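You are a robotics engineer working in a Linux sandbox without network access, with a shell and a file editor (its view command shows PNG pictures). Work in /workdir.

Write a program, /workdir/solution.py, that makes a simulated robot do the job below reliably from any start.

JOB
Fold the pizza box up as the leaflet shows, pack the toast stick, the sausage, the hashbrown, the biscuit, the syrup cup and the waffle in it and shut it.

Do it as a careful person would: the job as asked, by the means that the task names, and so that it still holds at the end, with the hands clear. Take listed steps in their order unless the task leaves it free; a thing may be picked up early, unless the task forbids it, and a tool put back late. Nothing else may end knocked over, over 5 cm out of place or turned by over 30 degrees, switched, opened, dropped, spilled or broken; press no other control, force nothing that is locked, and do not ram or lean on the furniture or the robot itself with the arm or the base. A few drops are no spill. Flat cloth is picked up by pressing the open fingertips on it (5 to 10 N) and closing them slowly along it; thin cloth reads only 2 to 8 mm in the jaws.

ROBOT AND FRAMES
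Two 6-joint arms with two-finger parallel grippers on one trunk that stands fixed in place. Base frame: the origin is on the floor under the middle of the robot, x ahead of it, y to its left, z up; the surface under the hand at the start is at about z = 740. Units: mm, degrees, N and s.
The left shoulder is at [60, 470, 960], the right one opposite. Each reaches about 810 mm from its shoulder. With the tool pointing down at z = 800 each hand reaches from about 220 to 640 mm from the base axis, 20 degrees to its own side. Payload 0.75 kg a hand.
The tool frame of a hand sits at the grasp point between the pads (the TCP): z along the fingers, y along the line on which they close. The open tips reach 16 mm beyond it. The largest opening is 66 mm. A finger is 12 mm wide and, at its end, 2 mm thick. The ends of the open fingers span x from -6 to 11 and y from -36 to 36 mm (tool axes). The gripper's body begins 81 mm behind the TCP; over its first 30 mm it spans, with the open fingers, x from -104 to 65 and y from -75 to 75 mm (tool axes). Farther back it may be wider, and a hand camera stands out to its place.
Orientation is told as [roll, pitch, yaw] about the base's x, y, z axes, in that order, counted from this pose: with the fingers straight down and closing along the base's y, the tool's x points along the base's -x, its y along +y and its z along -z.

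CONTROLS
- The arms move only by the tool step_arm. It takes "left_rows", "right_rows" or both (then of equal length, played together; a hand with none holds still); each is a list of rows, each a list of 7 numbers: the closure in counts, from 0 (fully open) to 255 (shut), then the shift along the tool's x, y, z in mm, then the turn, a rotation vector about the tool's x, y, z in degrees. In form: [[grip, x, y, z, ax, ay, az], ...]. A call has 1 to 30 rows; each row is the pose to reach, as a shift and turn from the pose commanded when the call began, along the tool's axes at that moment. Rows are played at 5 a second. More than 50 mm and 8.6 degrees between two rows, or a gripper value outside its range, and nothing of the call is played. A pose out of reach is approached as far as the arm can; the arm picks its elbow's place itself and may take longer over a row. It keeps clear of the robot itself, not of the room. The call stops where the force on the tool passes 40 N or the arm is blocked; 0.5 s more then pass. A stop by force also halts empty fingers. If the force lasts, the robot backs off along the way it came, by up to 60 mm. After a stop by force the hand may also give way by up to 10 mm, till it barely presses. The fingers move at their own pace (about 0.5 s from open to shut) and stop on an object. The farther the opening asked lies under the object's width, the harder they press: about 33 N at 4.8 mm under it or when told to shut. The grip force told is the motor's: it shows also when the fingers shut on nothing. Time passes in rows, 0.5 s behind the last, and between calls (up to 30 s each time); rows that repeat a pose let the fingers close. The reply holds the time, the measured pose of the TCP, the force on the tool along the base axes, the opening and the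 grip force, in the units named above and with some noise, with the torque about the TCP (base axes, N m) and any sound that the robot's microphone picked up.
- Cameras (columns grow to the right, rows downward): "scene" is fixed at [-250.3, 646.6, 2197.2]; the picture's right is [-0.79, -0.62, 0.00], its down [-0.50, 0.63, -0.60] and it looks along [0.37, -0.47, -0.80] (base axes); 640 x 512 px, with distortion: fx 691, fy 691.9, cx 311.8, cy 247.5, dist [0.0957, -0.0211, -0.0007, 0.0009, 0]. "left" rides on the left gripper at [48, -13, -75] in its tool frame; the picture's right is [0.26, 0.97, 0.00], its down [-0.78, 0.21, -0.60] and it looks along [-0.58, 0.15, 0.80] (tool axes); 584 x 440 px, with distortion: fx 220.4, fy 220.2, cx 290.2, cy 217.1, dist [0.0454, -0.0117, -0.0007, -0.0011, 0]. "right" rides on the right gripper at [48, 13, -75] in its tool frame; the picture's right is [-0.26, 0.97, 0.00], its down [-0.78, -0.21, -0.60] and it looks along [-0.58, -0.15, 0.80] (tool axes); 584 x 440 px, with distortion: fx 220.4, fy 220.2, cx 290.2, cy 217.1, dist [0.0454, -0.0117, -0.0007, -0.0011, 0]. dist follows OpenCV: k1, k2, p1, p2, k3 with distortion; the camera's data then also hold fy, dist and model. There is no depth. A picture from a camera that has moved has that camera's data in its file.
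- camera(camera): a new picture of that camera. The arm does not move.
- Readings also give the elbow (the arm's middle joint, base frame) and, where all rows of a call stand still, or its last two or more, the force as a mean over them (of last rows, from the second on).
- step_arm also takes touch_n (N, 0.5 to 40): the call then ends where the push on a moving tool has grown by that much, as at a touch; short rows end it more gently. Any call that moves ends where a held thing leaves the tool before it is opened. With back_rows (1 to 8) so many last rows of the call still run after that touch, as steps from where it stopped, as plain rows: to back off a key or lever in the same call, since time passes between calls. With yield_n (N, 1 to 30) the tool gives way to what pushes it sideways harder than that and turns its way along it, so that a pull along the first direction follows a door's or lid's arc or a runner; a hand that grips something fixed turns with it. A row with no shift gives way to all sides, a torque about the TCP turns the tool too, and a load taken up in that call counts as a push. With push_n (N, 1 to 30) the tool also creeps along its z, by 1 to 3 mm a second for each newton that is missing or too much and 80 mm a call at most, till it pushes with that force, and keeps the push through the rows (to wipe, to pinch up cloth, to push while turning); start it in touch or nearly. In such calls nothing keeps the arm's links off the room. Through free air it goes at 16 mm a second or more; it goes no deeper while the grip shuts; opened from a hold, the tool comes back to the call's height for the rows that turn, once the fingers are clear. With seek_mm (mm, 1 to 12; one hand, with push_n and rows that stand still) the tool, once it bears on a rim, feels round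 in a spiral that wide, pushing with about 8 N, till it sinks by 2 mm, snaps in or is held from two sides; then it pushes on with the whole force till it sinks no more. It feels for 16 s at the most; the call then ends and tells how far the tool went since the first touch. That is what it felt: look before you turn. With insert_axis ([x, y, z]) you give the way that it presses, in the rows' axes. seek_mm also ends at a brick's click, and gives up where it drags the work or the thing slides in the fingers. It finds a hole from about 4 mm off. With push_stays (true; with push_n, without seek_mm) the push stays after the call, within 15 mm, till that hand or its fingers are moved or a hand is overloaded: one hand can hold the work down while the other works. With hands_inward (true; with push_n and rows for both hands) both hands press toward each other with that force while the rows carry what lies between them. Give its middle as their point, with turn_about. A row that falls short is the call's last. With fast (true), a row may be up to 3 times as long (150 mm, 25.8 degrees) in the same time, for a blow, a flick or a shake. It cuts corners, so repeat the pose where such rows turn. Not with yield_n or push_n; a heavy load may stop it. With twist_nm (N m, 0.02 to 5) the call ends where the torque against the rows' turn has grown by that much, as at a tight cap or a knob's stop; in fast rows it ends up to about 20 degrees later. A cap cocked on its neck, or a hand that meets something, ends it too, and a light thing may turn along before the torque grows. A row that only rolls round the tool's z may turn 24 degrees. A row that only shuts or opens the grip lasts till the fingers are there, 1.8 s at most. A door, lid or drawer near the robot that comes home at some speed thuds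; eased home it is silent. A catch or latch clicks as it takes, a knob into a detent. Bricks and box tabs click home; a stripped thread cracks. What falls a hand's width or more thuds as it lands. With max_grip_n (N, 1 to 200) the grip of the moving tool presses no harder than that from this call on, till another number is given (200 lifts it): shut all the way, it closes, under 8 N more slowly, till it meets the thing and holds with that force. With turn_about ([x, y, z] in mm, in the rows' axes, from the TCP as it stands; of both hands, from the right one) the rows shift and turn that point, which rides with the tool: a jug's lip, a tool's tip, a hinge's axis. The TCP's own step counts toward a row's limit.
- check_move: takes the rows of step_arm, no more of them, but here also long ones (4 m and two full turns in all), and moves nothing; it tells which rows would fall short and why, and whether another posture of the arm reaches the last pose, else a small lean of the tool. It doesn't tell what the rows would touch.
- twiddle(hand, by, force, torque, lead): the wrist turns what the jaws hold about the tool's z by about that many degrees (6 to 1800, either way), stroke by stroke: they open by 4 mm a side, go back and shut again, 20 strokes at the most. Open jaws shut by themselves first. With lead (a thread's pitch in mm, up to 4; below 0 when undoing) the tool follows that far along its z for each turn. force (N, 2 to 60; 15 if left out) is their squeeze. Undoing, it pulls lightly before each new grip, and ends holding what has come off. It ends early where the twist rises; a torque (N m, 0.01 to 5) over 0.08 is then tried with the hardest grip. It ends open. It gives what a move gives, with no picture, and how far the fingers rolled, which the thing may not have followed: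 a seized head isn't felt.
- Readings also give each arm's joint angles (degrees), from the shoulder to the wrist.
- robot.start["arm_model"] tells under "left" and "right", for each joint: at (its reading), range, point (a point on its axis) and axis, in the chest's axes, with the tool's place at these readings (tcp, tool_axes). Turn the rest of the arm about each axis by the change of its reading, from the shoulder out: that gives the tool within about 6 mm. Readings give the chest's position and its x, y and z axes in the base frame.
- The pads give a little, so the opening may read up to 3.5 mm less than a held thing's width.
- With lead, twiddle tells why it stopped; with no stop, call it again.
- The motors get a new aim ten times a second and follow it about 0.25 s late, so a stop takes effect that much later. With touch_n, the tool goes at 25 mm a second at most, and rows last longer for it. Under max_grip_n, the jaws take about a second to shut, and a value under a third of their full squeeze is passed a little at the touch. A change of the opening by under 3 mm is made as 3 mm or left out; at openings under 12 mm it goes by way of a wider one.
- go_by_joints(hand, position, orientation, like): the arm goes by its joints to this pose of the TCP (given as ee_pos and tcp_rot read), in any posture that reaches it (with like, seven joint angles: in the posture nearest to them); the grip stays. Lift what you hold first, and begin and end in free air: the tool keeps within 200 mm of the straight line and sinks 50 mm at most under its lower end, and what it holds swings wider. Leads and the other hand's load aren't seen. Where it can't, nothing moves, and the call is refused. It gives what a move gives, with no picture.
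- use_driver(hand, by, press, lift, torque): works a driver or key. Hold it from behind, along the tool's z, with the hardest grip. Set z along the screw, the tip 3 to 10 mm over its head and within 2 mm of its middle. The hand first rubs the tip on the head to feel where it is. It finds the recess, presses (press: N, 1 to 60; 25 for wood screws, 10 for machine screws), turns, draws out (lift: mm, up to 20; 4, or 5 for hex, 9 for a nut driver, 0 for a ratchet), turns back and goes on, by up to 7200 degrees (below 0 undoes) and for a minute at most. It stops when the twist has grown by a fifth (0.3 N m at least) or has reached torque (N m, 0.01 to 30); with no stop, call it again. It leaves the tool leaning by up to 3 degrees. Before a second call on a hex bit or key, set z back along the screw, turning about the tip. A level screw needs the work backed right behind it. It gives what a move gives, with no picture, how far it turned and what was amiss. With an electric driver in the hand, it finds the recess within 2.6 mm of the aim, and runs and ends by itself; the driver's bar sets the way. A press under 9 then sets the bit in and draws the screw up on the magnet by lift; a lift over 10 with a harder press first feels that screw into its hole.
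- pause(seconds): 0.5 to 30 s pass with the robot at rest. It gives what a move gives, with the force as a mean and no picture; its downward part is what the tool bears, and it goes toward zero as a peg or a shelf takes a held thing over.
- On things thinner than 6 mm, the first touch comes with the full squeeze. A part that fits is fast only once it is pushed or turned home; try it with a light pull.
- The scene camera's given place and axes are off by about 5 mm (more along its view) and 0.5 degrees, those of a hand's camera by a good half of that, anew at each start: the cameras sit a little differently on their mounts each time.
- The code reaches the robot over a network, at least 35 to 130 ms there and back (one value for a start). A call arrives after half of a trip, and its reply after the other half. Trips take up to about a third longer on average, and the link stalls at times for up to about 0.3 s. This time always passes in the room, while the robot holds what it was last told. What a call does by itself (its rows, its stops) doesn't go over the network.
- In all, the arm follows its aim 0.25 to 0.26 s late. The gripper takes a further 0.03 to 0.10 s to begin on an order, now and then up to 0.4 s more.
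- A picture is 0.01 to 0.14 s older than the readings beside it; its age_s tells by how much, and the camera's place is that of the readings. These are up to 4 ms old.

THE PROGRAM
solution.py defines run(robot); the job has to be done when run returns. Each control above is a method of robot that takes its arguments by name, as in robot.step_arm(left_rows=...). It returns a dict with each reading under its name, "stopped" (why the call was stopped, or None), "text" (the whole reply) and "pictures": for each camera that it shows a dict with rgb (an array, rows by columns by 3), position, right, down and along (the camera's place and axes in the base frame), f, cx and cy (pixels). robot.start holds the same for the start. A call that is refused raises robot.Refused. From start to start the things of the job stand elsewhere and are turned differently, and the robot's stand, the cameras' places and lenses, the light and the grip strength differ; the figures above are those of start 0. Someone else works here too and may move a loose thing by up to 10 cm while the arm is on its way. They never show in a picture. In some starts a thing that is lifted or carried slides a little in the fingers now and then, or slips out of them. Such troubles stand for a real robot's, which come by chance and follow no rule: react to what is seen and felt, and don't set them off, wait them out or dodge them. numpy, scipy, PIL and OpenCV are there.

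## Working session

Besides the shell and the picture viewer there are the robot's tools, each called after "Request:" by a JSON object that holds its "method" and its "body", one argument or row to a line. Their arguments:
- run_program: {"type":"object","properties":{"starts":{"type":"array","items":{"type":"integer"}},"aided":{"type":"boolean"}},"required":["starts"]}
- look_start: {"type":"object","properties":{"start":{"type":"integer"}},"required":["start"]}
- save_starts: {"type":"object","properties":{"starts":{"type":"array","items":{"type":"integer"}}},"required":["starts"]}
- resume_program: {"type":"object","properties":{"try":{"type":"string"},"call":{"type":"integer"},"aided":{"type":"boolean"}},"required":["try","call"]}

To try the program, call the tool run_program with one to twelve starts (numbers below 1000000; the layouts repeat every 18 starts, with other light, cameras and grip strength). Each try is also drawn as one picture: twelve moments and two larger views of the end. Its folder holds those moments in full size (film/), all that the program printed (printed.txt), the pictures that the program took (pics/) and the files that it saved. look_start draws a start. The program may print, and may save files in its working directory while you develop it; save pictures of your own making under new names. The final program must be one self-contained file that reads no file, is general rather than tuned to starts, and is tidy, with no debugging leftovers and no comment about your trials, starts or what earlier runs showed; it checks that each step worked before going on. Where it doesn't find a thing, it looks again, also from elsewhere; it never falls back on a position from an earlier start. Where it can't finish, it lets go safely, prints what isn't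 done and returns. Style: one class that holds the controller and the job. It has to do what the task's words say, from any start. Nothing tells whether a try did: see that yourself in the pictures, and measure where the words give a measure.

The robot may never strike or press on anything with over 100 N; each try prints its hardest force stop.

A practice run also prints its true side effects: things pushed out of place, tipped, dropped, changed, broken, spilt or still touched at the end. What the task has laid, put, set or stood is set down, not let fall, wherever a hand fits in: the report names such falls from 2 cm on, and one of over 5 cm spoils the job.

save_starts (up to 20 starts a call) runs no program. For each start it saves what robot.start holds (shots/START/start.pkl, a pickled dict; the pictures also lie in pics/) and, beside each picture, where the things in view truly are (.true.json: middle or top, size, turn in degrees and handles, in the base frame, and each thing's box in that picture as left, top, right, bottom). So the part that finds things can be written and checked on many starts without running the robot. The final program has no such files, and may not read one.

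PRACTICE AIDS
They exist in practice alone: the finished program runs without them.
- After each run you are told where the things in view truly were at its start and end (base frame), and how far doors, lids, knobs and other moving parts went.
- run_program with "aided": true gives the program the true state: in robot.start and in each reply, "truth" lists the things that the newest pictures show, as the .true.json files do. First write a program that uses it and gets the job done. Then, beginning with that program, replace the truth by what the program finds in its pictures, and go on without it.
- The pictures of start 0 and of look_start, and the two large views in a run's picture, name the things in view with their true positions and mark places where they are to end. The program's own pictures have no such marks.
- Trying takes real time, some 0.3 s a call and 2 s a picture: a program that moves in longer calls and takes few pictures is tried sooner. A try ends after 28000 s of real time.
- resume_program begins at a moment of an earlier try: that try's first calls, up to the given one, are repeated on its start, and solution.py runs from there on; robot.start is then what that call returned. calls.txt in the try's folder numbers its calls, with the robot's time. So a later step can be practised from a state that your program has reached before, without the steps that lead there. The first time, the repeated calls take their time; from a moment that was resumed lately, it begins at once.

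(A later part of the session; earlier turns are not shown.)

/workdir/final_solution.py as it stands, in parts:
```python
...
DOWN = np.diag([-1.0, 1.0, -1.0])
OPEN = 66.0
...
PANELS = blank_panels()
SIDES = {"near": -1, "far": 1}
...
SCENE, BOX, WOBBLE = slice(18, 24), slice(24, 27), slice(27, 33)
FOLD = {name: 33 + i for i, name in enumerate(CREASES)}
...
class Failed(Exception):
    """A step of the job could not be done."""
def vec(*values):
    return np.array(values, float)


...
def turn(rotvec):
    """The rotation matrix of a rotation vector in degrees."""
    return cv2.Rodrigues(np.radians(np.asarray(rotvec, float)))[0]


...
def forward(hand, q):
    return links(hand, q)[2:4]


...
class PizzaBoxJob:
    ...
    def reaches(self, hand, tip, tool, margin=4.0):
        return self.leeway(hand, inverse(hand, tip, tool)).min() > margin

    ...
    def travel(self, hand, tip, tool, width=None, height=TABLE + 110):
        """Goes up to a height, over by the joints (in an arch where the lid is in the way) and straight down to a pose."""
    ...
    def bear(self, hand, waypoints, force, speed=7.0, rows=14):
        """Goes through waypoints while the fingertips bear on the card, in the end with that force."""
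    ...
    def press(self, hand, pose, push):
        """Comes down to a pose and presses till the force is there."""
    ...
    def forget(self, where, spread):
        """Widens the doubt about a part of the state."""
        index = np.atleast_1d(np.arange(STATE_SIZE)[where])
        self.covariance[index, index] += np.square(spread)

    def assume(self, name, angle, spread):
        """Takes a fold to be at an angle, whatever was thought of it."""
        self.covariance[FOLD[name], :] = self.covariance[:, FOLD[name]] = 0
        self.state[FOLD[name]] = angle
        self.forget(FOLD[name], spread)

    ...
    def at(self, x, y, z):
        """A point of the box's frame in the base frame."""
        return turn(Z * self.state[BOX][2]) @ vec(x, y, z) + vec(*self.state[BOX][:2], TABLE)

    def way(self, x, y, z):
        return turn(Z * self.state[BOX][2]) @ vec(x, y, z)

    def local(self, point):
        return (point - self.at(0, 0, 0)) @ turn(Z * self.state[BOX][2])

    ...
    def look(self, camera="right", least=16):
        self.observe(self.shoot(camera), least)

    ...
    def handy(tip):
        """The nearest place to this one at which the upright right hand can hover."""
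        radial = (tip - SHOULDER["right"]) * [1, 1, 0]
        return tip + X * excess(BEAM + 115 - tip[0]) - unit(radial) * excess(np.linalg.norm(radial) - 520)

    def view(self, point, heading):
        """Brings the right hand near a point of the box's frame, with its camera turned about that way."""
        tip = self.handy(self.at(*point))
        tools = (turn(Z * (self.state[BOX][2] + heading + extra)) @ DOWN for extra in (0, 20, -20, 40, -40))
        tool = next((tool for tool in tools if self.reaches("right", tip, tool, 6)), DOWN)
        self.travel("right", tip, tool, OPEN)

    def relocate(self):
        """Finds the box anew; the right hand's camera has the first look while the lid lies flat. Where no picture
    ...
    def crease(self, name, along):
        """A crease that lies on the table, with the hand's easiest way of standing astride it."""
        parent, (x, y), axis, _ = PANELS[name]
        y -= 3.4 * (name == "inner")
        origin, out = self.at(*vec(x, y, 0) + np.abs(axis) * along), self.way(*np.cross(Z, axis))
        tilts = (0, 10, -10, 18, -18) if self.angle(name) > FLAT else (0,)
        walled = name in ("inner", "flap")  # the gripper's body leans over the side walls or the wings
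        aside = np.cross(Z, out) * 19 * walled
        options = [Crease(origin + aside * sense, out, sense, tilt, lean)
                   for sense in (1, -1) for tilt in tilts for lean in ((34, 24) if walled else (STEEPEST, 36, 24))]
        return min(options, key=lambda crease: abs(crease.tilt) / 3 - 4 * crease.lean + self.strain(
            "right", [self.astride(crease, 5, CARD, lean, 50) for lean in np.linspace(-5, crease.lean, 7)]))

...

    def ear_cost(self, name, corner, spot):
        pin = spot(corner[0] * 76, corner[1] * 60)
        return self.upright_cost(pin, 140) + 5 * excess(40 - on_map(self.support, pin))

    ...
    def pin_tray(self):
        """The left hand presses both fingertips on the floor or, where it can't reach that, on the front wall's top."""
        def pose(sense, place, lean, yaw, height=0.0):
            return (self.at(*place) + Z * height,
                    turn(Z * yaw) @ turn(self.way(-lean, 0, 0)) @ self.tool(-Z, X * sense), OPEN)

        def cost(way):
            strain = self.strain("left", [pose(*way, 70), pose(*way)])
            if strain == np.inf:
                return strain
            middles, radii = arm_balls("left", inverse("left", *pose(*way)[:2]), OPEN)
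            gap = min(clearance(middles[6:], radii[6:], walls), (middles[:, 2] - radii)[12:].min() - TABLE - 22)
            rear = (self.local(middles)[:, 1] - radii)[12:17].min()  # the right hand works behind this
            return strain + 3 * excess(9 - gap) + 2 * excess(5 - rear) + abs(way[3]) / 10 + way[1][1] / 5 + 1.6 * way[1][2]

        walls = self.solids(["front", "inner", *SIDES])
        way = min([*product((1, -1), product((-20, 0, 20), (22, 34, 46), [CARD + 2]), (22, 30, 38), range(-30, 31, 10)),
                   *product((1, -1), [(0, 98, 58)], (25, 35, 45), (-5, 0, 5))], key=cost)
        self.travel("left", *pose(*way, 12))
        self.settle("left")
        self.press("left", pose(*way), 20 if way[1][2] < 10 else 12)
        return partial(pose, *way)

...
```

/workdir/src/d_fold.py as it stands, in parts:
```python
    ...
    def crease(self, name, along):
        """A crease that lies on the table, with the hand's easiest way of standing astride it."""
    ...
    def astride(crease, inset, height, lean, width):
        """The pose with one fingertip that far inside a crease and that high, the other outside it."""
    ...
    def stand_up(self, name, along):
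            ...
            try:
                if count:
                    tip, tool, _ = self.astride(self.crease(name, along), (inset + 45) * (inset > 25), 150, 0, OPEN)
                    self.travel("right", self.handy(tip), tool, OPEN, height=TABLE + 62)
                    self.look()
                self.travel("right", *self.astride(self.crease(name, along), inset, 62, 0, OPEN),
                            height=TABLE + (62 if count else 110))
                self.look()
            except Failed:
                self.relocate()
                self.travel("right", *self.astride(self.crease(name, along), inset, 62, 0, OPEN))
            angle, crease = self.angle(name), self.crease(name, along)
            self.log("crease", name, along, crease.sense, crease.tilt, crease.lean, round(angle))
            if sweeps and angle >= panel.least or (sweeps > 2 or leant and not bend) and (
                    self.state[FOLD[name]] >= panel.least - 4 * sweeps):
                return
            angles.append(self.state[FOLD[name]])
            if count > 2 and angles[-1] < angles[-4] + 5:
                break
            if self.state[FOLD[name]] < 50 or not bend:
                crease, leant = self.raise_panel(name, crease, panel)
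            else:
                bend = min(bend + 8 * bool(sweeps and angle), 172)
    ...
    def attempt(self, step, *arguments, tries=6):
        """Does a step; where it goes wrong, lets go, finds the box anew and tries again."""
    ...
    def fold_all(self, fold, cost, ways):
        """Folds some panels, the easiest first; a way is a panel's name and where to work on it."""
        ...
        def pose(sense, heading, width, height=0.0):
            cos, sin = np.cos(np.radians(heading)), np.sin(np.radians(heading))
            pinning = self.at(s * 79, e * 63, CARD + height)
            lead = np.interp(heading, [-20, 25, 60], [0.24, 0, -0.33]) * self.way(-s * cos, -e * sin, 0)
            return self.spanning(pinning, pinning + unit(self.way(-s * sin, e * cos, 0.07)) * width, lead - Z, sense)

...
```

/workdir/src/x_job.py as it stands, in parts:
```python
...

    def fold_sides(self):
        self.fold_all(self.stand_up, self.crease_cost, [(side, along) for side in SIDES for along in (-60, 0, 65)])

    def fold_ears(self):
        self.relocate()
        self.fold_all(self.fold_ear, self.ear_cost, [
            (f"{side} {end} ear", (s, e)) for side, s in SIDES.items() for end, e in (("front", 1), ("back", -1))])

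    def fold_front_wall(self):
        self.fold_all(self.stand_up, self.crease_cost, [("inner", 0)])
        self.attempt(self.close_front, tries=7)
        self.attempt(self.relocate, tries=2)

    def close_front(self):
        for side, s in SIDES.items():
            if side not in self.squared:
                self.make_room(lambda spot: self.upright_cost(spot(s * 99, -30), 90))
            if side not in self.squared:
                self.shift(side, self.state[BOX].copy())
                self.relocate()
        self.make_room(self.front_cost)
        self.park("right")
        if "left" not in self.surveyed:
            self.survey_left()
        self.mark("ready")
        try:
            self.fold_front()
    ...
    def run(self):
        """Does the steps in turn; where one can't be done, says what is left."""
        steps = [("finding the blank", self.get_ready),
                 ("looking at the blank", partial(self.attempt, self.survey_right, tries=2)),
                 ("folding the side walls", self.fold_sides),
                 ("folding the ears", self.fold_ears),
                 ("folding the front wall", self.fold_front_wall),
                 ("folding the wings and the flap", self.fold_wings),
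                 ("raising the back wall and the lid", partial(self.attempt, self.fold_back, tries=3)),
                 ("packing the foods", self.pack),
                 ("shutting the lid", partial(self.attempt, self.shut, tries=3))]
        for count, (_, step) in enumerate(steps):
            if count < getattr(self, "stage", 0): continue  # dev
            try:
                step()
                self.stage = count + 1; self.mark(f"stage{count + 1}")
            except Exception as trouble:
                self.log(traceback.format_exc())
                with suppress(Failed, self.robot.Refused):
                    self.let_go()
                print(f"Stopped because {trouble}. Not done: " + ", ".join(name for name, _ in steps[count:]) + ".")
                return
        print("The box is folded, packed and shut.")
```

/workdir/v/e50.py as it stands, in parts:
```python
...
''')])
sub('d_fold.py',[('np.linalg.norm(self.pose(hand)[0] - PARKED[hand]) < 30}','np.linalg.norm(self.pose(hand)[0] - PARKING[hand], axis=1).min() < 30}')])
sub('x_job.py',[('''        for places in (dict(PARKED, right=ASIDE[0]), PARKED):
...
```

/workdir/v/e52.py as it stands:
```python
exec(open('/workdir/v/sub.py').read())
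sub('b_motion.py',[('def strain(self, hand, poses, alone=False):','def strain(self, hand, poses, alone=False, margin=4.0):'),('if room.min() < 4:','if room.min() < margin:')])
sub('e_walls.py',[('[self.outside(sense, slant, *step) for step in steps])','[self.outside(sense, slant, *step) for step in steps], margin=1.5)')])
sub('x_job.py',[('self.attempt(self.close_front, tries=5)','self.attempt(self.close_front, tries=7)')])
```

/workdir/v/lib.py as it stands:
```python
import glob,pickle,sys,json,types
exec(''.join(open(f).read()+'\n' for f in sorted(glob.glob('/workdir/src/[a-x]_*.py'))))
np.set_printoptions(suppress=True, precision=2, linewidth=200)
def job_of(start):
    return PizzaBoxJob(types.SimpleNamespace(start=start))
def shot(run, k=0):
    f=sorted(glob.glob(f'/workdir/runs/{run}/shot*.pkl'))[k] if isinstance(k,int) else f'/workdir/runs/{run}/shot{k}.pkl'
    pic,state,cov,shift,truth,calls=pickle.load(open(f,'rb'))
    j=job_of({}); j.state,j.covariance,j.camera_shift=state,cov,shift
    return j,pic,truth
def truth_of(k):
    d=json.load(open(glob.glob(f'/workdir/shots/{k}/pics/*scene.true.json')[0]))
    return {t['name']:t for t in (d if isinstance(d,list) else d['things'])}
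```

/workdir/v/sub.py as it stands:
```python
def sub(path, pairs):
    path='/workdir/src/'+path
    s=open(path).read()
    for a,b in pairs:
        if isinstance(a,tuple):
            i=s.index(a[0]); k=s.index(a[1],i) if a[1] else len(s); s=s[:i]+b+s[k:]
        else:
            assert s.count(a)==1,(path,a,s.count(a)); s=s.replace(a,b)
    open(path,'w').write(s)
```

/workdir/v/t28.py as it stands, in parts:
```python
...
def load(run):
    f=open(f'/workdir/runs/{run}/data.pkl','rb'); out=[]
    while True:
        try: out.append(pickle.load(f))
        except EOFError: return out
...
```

```bash
cd /workdir; cat > /tmp/e2.py <<'E'
exec(open('/workdir/v/sub.py').read())
sub('d_fold.py',[
('''            except Failed:
                self.relocate()
                self.travel("right", *self.astride(self.crease(name, along), inset, 62, 0, OPEN))''',
'''            except Failed:
                if count:
                    self.assume(name, self.state[FOLD[name]], 11)
                self.relocate()
                self.travel("right", *self.astride(self.crease(name, along), inset, 62, 0, OPEN))
                with suppress(Failed):
                    self.look()''')])
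sub('x_job.py',[
(('    def fold_sides(self):','        self.fold_all(self.fold_ear'),
'''    def fold_sides(self):
        """Stands the side walls up. One that leans out would lift its ear into the inner wall's way, so it is bent again."""
        sides = list(SIDES)
        for _ in range(4):
            self.fold_all(self.stand_up, self.crease_cost, list(product(sides, (-60, 0, 65))))
            self.attempt(self.measure_sides, tries=2)
            sides = [side for side in SIDES if self.state[FOLD[side]] < 78]
            if not sides:
                return
        raise Failed(f"the {sides[0]} side wall leans out")

    def measure_sides(self):
        """Looks afresh at each side wall's angle, from over the other one."""
        self.relocate()
        for side, s in SIDES.items():
            angle = self.state[FOLD[side]]
            self.view((10 * s, -80, 210), 90 - 90 * s)
            self.assume(side, angle, 11)
            self.forget(BOX, [5, 5, 2])
            with suppress(Failed):
                self.look(least=55)
            if self.covariance[FOLD[side], FOLD[side]] > 4 ** 2:
                self.assume(side, angle, 2)

    def fold_ears(self):
'''),
('self.attempt(self.close_front, tries=7)','self.attempt(self.close_front, tries=9)'),
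('partial(self.attempt, self.fold_back, tries=3)','partial(self.attempt, self.fold_back, tries=6)'),
('partial(self.attempt, self.shut, tries=3)','partial(self.attempt, self.shut, tries=4)'),
])
E
python3 /tmp/e2.py; cat > v/t58.py <<'E'
exec(open('/workdir/v/lib.py').read())
f=open('/workdir/runs/084_start326/data.pkl','rb'); D=[]
while True:
    try: D.append(pickle.load(f))
    except EOFError: break
m=pickle.load(open('/workdir/runs/084_start326/mark_stage6.pkl','rb')); j=job_of({}); j.__dict__.update(m)
for r,a,cmd,aim,force,trend,st in D:
    if 1322<r['time_s']<1342 or 1363<r['time_s']<1376 or 1414<r['time_s']<1430:
        j.reading=r; p,t=j.pose('left')
        print(round(r['time_s']),[k[:1] for k in a if 'rows' in k],len(a.get('left_rows',[])),j.local(p),j.local(forward('left',aim['left'])[0]),vec(*r['left_contact_force'])@turn(Z*j.state[BOX][2]),force['left'],'R',j.local(j.pose('right')[0]))
# the view of the near wall: reachable and what shows
for run in sorted(glob.glob('/workdir/runs/084_*')):
    m=pickle.load(open(run+'/mark_stage3.pkl','rb')); j=job_of({}); j.__dict__.update(m)
    tip=j.handy(j.at(-10,-80,210))
    print(run[-3:],j.state[BOX],[e for e in (0,20,-20,40,-40) if j.reaches('right',tip,turn(Z*(j.state[BOX][2]+180+e))@DOWN,6)])
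E
python3 v/t58.py
```

```text
1322 ['r'] 0 [-526.86  734.1   320.85] [-529.48  733.34  320.  ] [0.98 0.22 0.1 ] [0. 0. 0.] R [-109.93    5.53  207.37]
1327 ['r'] 0 [-526.86  734.1   320.85] [-529.48  733.34  320.  ] [0.51 0.06 0.9 ] [0. 0. 0.] R [-38.24 -87.88 151.57]
1332 ['l'] 21 [-108.6   475.9   223.59] [-171.78   88.28   17.  ] [-3.51  0.73 -0.1 ] [0. 0. 0.] R [-38.24 -87.88 151.67]
1336 ['l'] 17 [-170.46   90.03   15.84] [-171.78   88.28   17.  ] [-0.13  0.06 -0.3 ] [0. 0. 0.] R [-38.24 -87.88 151.67]
1337 ['l'] 3 [-170.39   89.26   16.09] [-171.78   88.28   17.  ] [ 1.39 -0.7  -1.3 ] [0. 0. 0.] R [-38.21 -87.97 151.67]
1338 ['l'] 3 [-172.05   88.81   16.01] [-171.78   88.28   17.  ] [ 0.6  -0.86 -0.4 ] [0. 0. 0.] R [-38.21 -87.97 151.67]
1340 ['l'] 7 [-173.29   87.28    5.47] [-171.78   88.28    5.  ] [-0.63  0.32  4.3 ] [ -0.  -0. -20.] R [-38.18 -88.07 151.67]
1363 ['r'] 0 [-528.97  734.76  321.3 ] [-529.48  733.34  320.  ] [ 0.86  0.92 -0.6 ] [0. 0. 0.] R [-40.45 -78.97 153.95]
1368 ['l'] 20 [-121.52  488.94  224.05] [-178.66   95.26   17.  ] [-2.66 -0.25 -0.7 ] [0. 0. 0.] R [-40.95 -79.47 153.26]
1372 ['l'] 17 [-179.54   95.62   16.42] [-178.66   95.26   17.  ] [-1.17  0.98 -0.3 ] [0. 0. 0.] R [-41.26 -79.58 152.77]
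1374 ['l'] 7 [-180.15   93.26    5.68] [-178.66   95.26    5.  ] [ 1.39 -0.7   2.8 ] [ -0.  -0. -20.] R [-41.34 -80.04 152.67]
1419 ['l'] 21 [-97.56 485.3  241.17] [-185.89   32.65   17.  ] [-4.77  1.37 -0.8 ] [0. 0. 0.] R [ -17.05 -112.41  152.86]
1423 ['l'] 19 [-186.91   32.25   17.62] [-185.89   32.65   17.  ] [-2.49  2.76  0.3 ] [0. 0. 0.] R [ -17.07 -112.39  152.67]
1424 ['l'] 3 [-186.55   31.54   18.04] [-185.89   32.65   17.  ] [-2.14  3.29 -0.4 ] [0. 0. 0.] R [ -17.16 -112.42  152.67]
1425 ['l'] 3 [-185.81   33.46   14.63] [-185.89   32.65   17.  ] [ 2.96 -3.86 -0.5 ] [0. 0. 0.] R [ -16.91 -112.23  152.67]
1426 ['l'] 3 [-186.36   34.52   14.57] [-185.89   32.65   17.  ] [-0.79  1.74 -0.2 ] [0. 0. 0.] R [ -16.91 -112.23  152.67]
1428 ['l'] 3 [-185.83   30.53   18.78] [-185.89   32.65   17.  ] [ 0.19 -2.15 -1.7 ] [0. 0. 0.] R [ -16.91 -112.23  152.67]
1430 ['l'] 7 [-186.89   32.41    4.48] [-185.89   32.65    5.  ] [-1.99  2.5  16.5 ] [ -0.  -0. -20.] R [ -16.04 -112.09  152.36]
325 [ 392.04 -131.67  -28.25] [0, 20, -20, 40, -40]
326 [ 414.72 -237.11  -15.05] [0, 20, -20, -40]
327 [ 406.55 -239.11  -29.63] [0, 20, -20, 40, -40]
328 [ 446.41 -237.11  -38.83] [0, 20, -20, 40, -40]
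332 [ 394.31 -353.42  -28.06] [0, 20, -20, -40]
333 [ 432.5  -327.93  -24.46] [0, 20, -20, -40]
335 [ 461.64 -245.12  -56.04] [0, 20, -20, 40, -40]
336 [ 480.03 -250.34  -47.53] [0, 20, -20, 40, -40]
337 [ 479.56 -232.83  -61.35] [0, 20, -20, 40, -40]
339 [ 417.1  -379.3   -28.92] [0, -20, -40]
340 [ 398.34 -216.51  -33.54] [0, 20, -20, 40, -40]
341 [ 480.14 -105.44  -60.14] [0, 20, -20, 40, -40]
```

```bash
cd /workdir; cat > /tmp/e3.py <<'E'
exec(open('/workdir/v/sub.py').read())
sub('x_job.py',[
('''        for _ in range(4):
            self.fold_all(self.stand_up, self.crease_cost, list(product(sides''','''        for least in (78, 75, 72, 68):
            self.fold_all(self.stand_up, self.crease_cost, list(product(sides'''),
('if self.state[FOLD[side]] < 78]','if self.state[FOLD[side]] < least]')])
sub('e_walls.py',[
('''        self.press("left", pose(*way), 20 if way[1][2] < 10 else 12)
''','''        self.press("left", pose(*way), 12)
        if way[1][2] < 10:
            self.bear("left", [pose(*way)] * 3, -Z * 20)
''')])
sub('d_fold.py',[('parent, (x, y), axis, _ = PANELS[name]\n        y -= 3.4','_, (x, y), axis, _ = PANELS[name]\n        y -= 3.4'),
('def ear_cost(self, name, corner, spot):','def ear_cost(self, _, corner, spot):')])
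E
python3 /tmp/e3.py; ./mk.sh full.py; A="[3,15]" B="[8,13]" timeout 200 ./mock.sh x; ./final.py.sh; sed -n 140,345p src/a_head.py | grep -nE '#|"""' | head -60; grep -nE '  # ' final_solution.py | cut -c1-170 | tail -32
```

```text
3 t 1222 shifts 9 front [ 309 -178   -6] 606 back [ 404 -104    6] 580 front:1 0 1 |
15 t 1197 shifts 7 front [ 298 -281   -2] 695 back [ 350 -266   21] 691 front:1 0 15 |
8 t 1217 shifts 8 front [ 301 -297   -3] 711 back [ 374 -236    3] 680 front:1 4 22 |
13 t 1317 shifts 8 front [ 384 -241    0] 691 back [ 392 -155  -11] 634 front:1 4 15 |
never called __init__
unknown attrs set()
2286 lines; longest 138
9:    """The rotation matrix of a rotation vector in degrees."""
34:    """The angle to which a crease springs back once it was bent that far for so many seconds."""
39:    """The elbow, the wrist, the tip, the tool's axes and the six joint axes."""
60:    """Balls that cover the fingers, the hand and the arm: their middles and radii."""
70:    """How far places lie outside a rectangle with round corners about the origin; below zero inside it."""
76:    """The least gap between some balls and some slabs: (axes, middles, sizes, corner radii)."""
84:    """The least turn after which a thing looks the same."""
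90:    """Joint angles for a pose, the wrist's nearest to `like`; None beyond the arm's reach."""
112:    """Where points, given in the camera's axes, lie in its picture."""
135:    """How a tint looks when that share of the wood's brightness is mirrored in it."""
147:    """At each pixel, the cosine and sine of twice the direction of its edge, weighted by how clear that is."""
153:    """How far inside a mask of the table each place lies; below zero outside it."""
163:    """A panel and all that hang on it."""
168:    """For each panel, the rotation and shift from the flat blank to the base frame."""
181:    """Points along the panels' edges: panel, place, direction, outward normal, and the fold that must be
182:    bent for a crease to show as an edge (-1 for a cut edge)."""
361:        self.adrift = set()  # the hands whose commanded pose is known only roughly
370:        self.cargo = np.zeros((0, 3))  # the corners of a carried food, in the tool's axes from the tip
371:        self.hindered = {}  # for a food that couldn't be set right down, the hand and the lean that were tried
373:        self.table_felt = 0.0  # how much higher the left hand feels the table than it is thought to be
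374:        self.squared = set()  # the side walls that a grip has set upright
375:        self.failed_at = []  # the box's places at which the step in hand has gone wrong
376:        self.surveyed = set()  # the hands of which it is known how they truly sit
377:        self.room = self.support = None  # maps of the distance from other things and from the table's rim
378:        self.eye = None  # the scene camera's place
379:        self.gains = {}  # for each camera, its white balance
380:        self.wood = {}  # for each camera, the colour of the table
381:        self.things = {}  # for the board and each food: x, y, the height it lies at, and its turn
383:    # ------------------------------------------------------------------ the arms
635:    # ------------------------------------------------------------------ seeing
776:            light = np.log(red / np.median(red[usual]))  # glare makes wood paler, but also lighter
787:        free |= sizes[things, cv2.CC_STAT_AREA] * MAP_STEP ** 2 < 60 ** 2  # specks of glare
920:        wooden = (w > np.interp(b, [35, 55], [0.66, WARM])) & (b > 15)  # card in shade is rather warm too
930:        for index in FOLD.values():  # a standing panel may have crept
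964:    # ------------------------------------------------------------------ the box's frame
982:    # ------------------------------------------------------------------ finding the box and moving it
1156:    # ------------------------------------------------------------------ folding
1178:        walled = name in ("inner", "flap")  # the gripper's body leans over the side walls or the wings
1251:            level = self.pin(crease, inset) - 0.4  # the fingertip holds best at the very foot of the edge
1294:        if self.inset(crease) < inset - 9:  # the pin has slipped, and the box has been drawn in under it
1306:            inset = 18 + 1.3 * excess(self.state[FOLD[name]] - 38)  # so that the camera sees the panel's inner face
1446:    # ------------------------------------------------------------------ the front wall
1616:    # ------------------------------------------------------------------ the lid
1648:            rear = (self.local(middles)[:, 1] - radii)[12:17].min()  # the right hand works behind this
1803:    # ------------------------------------------------------------------ finding the foods
1948:    # ------------------------------------------------------------------ packing
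2155:    # ------------------------------------------------------------------ the job
2260:        self.view((0, -225, 120), 105)  # from low behind, a lid that gapes shows against the table
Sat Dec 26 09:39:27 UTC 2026
```

```bash
cd /workdir; cp -r src src_old21; cp final_solution.py solution.py; cp final_solution.py final_v1.py; python3 -m py_compile solution.py && python3 -c "
import solution; print(solution.run)"; grep -nE 'open\(|pickle|truth|traceback|dev' solution.py; tail -32 solution.py
```

```text
<function run at 0x7f5b6babeb60>
        self.shut_lid()
        self.park("left")
        self.view((0, -225, 120), 105)  # from low behind, a lid that gapes shows against the table
        self.look(least=40)
        self.park("right")
        if self.lid_angle() < 172 or self.covariance[np.ix_(LID, LID)].sum() > 4 ** 2:
            raise Failed("the lid doesn't stay shut")

    def run(self):
        """Does the steps in turn; where one can't be done, says what is left."""
        steps = [("finding the blank", self.get_ready),
                 ("looking at the blank", partial(self.attempt, self.survey_right, tries=2)),
                 ("folding the side walls", self.fold_sides),
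                 ("folding the ears", self.fold_ears),
                 ("folding the front wall", self.fold_front_wall),
                 ("folding the wings and the flap", self.fold_wings),
                 ("raising the back wall and the lid", partial(self.attempt, self.fold_back, tries=6)),
                 ("packing the foods", self.pack),
                 ("shutting the lid", partial(self.attempt, self.shut, tries=4))]
        for count, (_, step) in enumerate(steps):
            try:
                step()
            except Exception as trouble:
                with suppress(Failed, self.robot.Refused):
                    self.let_go()
                print(f"Stopped because {trouble}. Not done: " + ", ".join(name for name, _ in steps[count:]) + ".")
                return
        print("The box is folded, packed and shut.")


def run(robot):
    PizzaBoxJob(robot).run()
```

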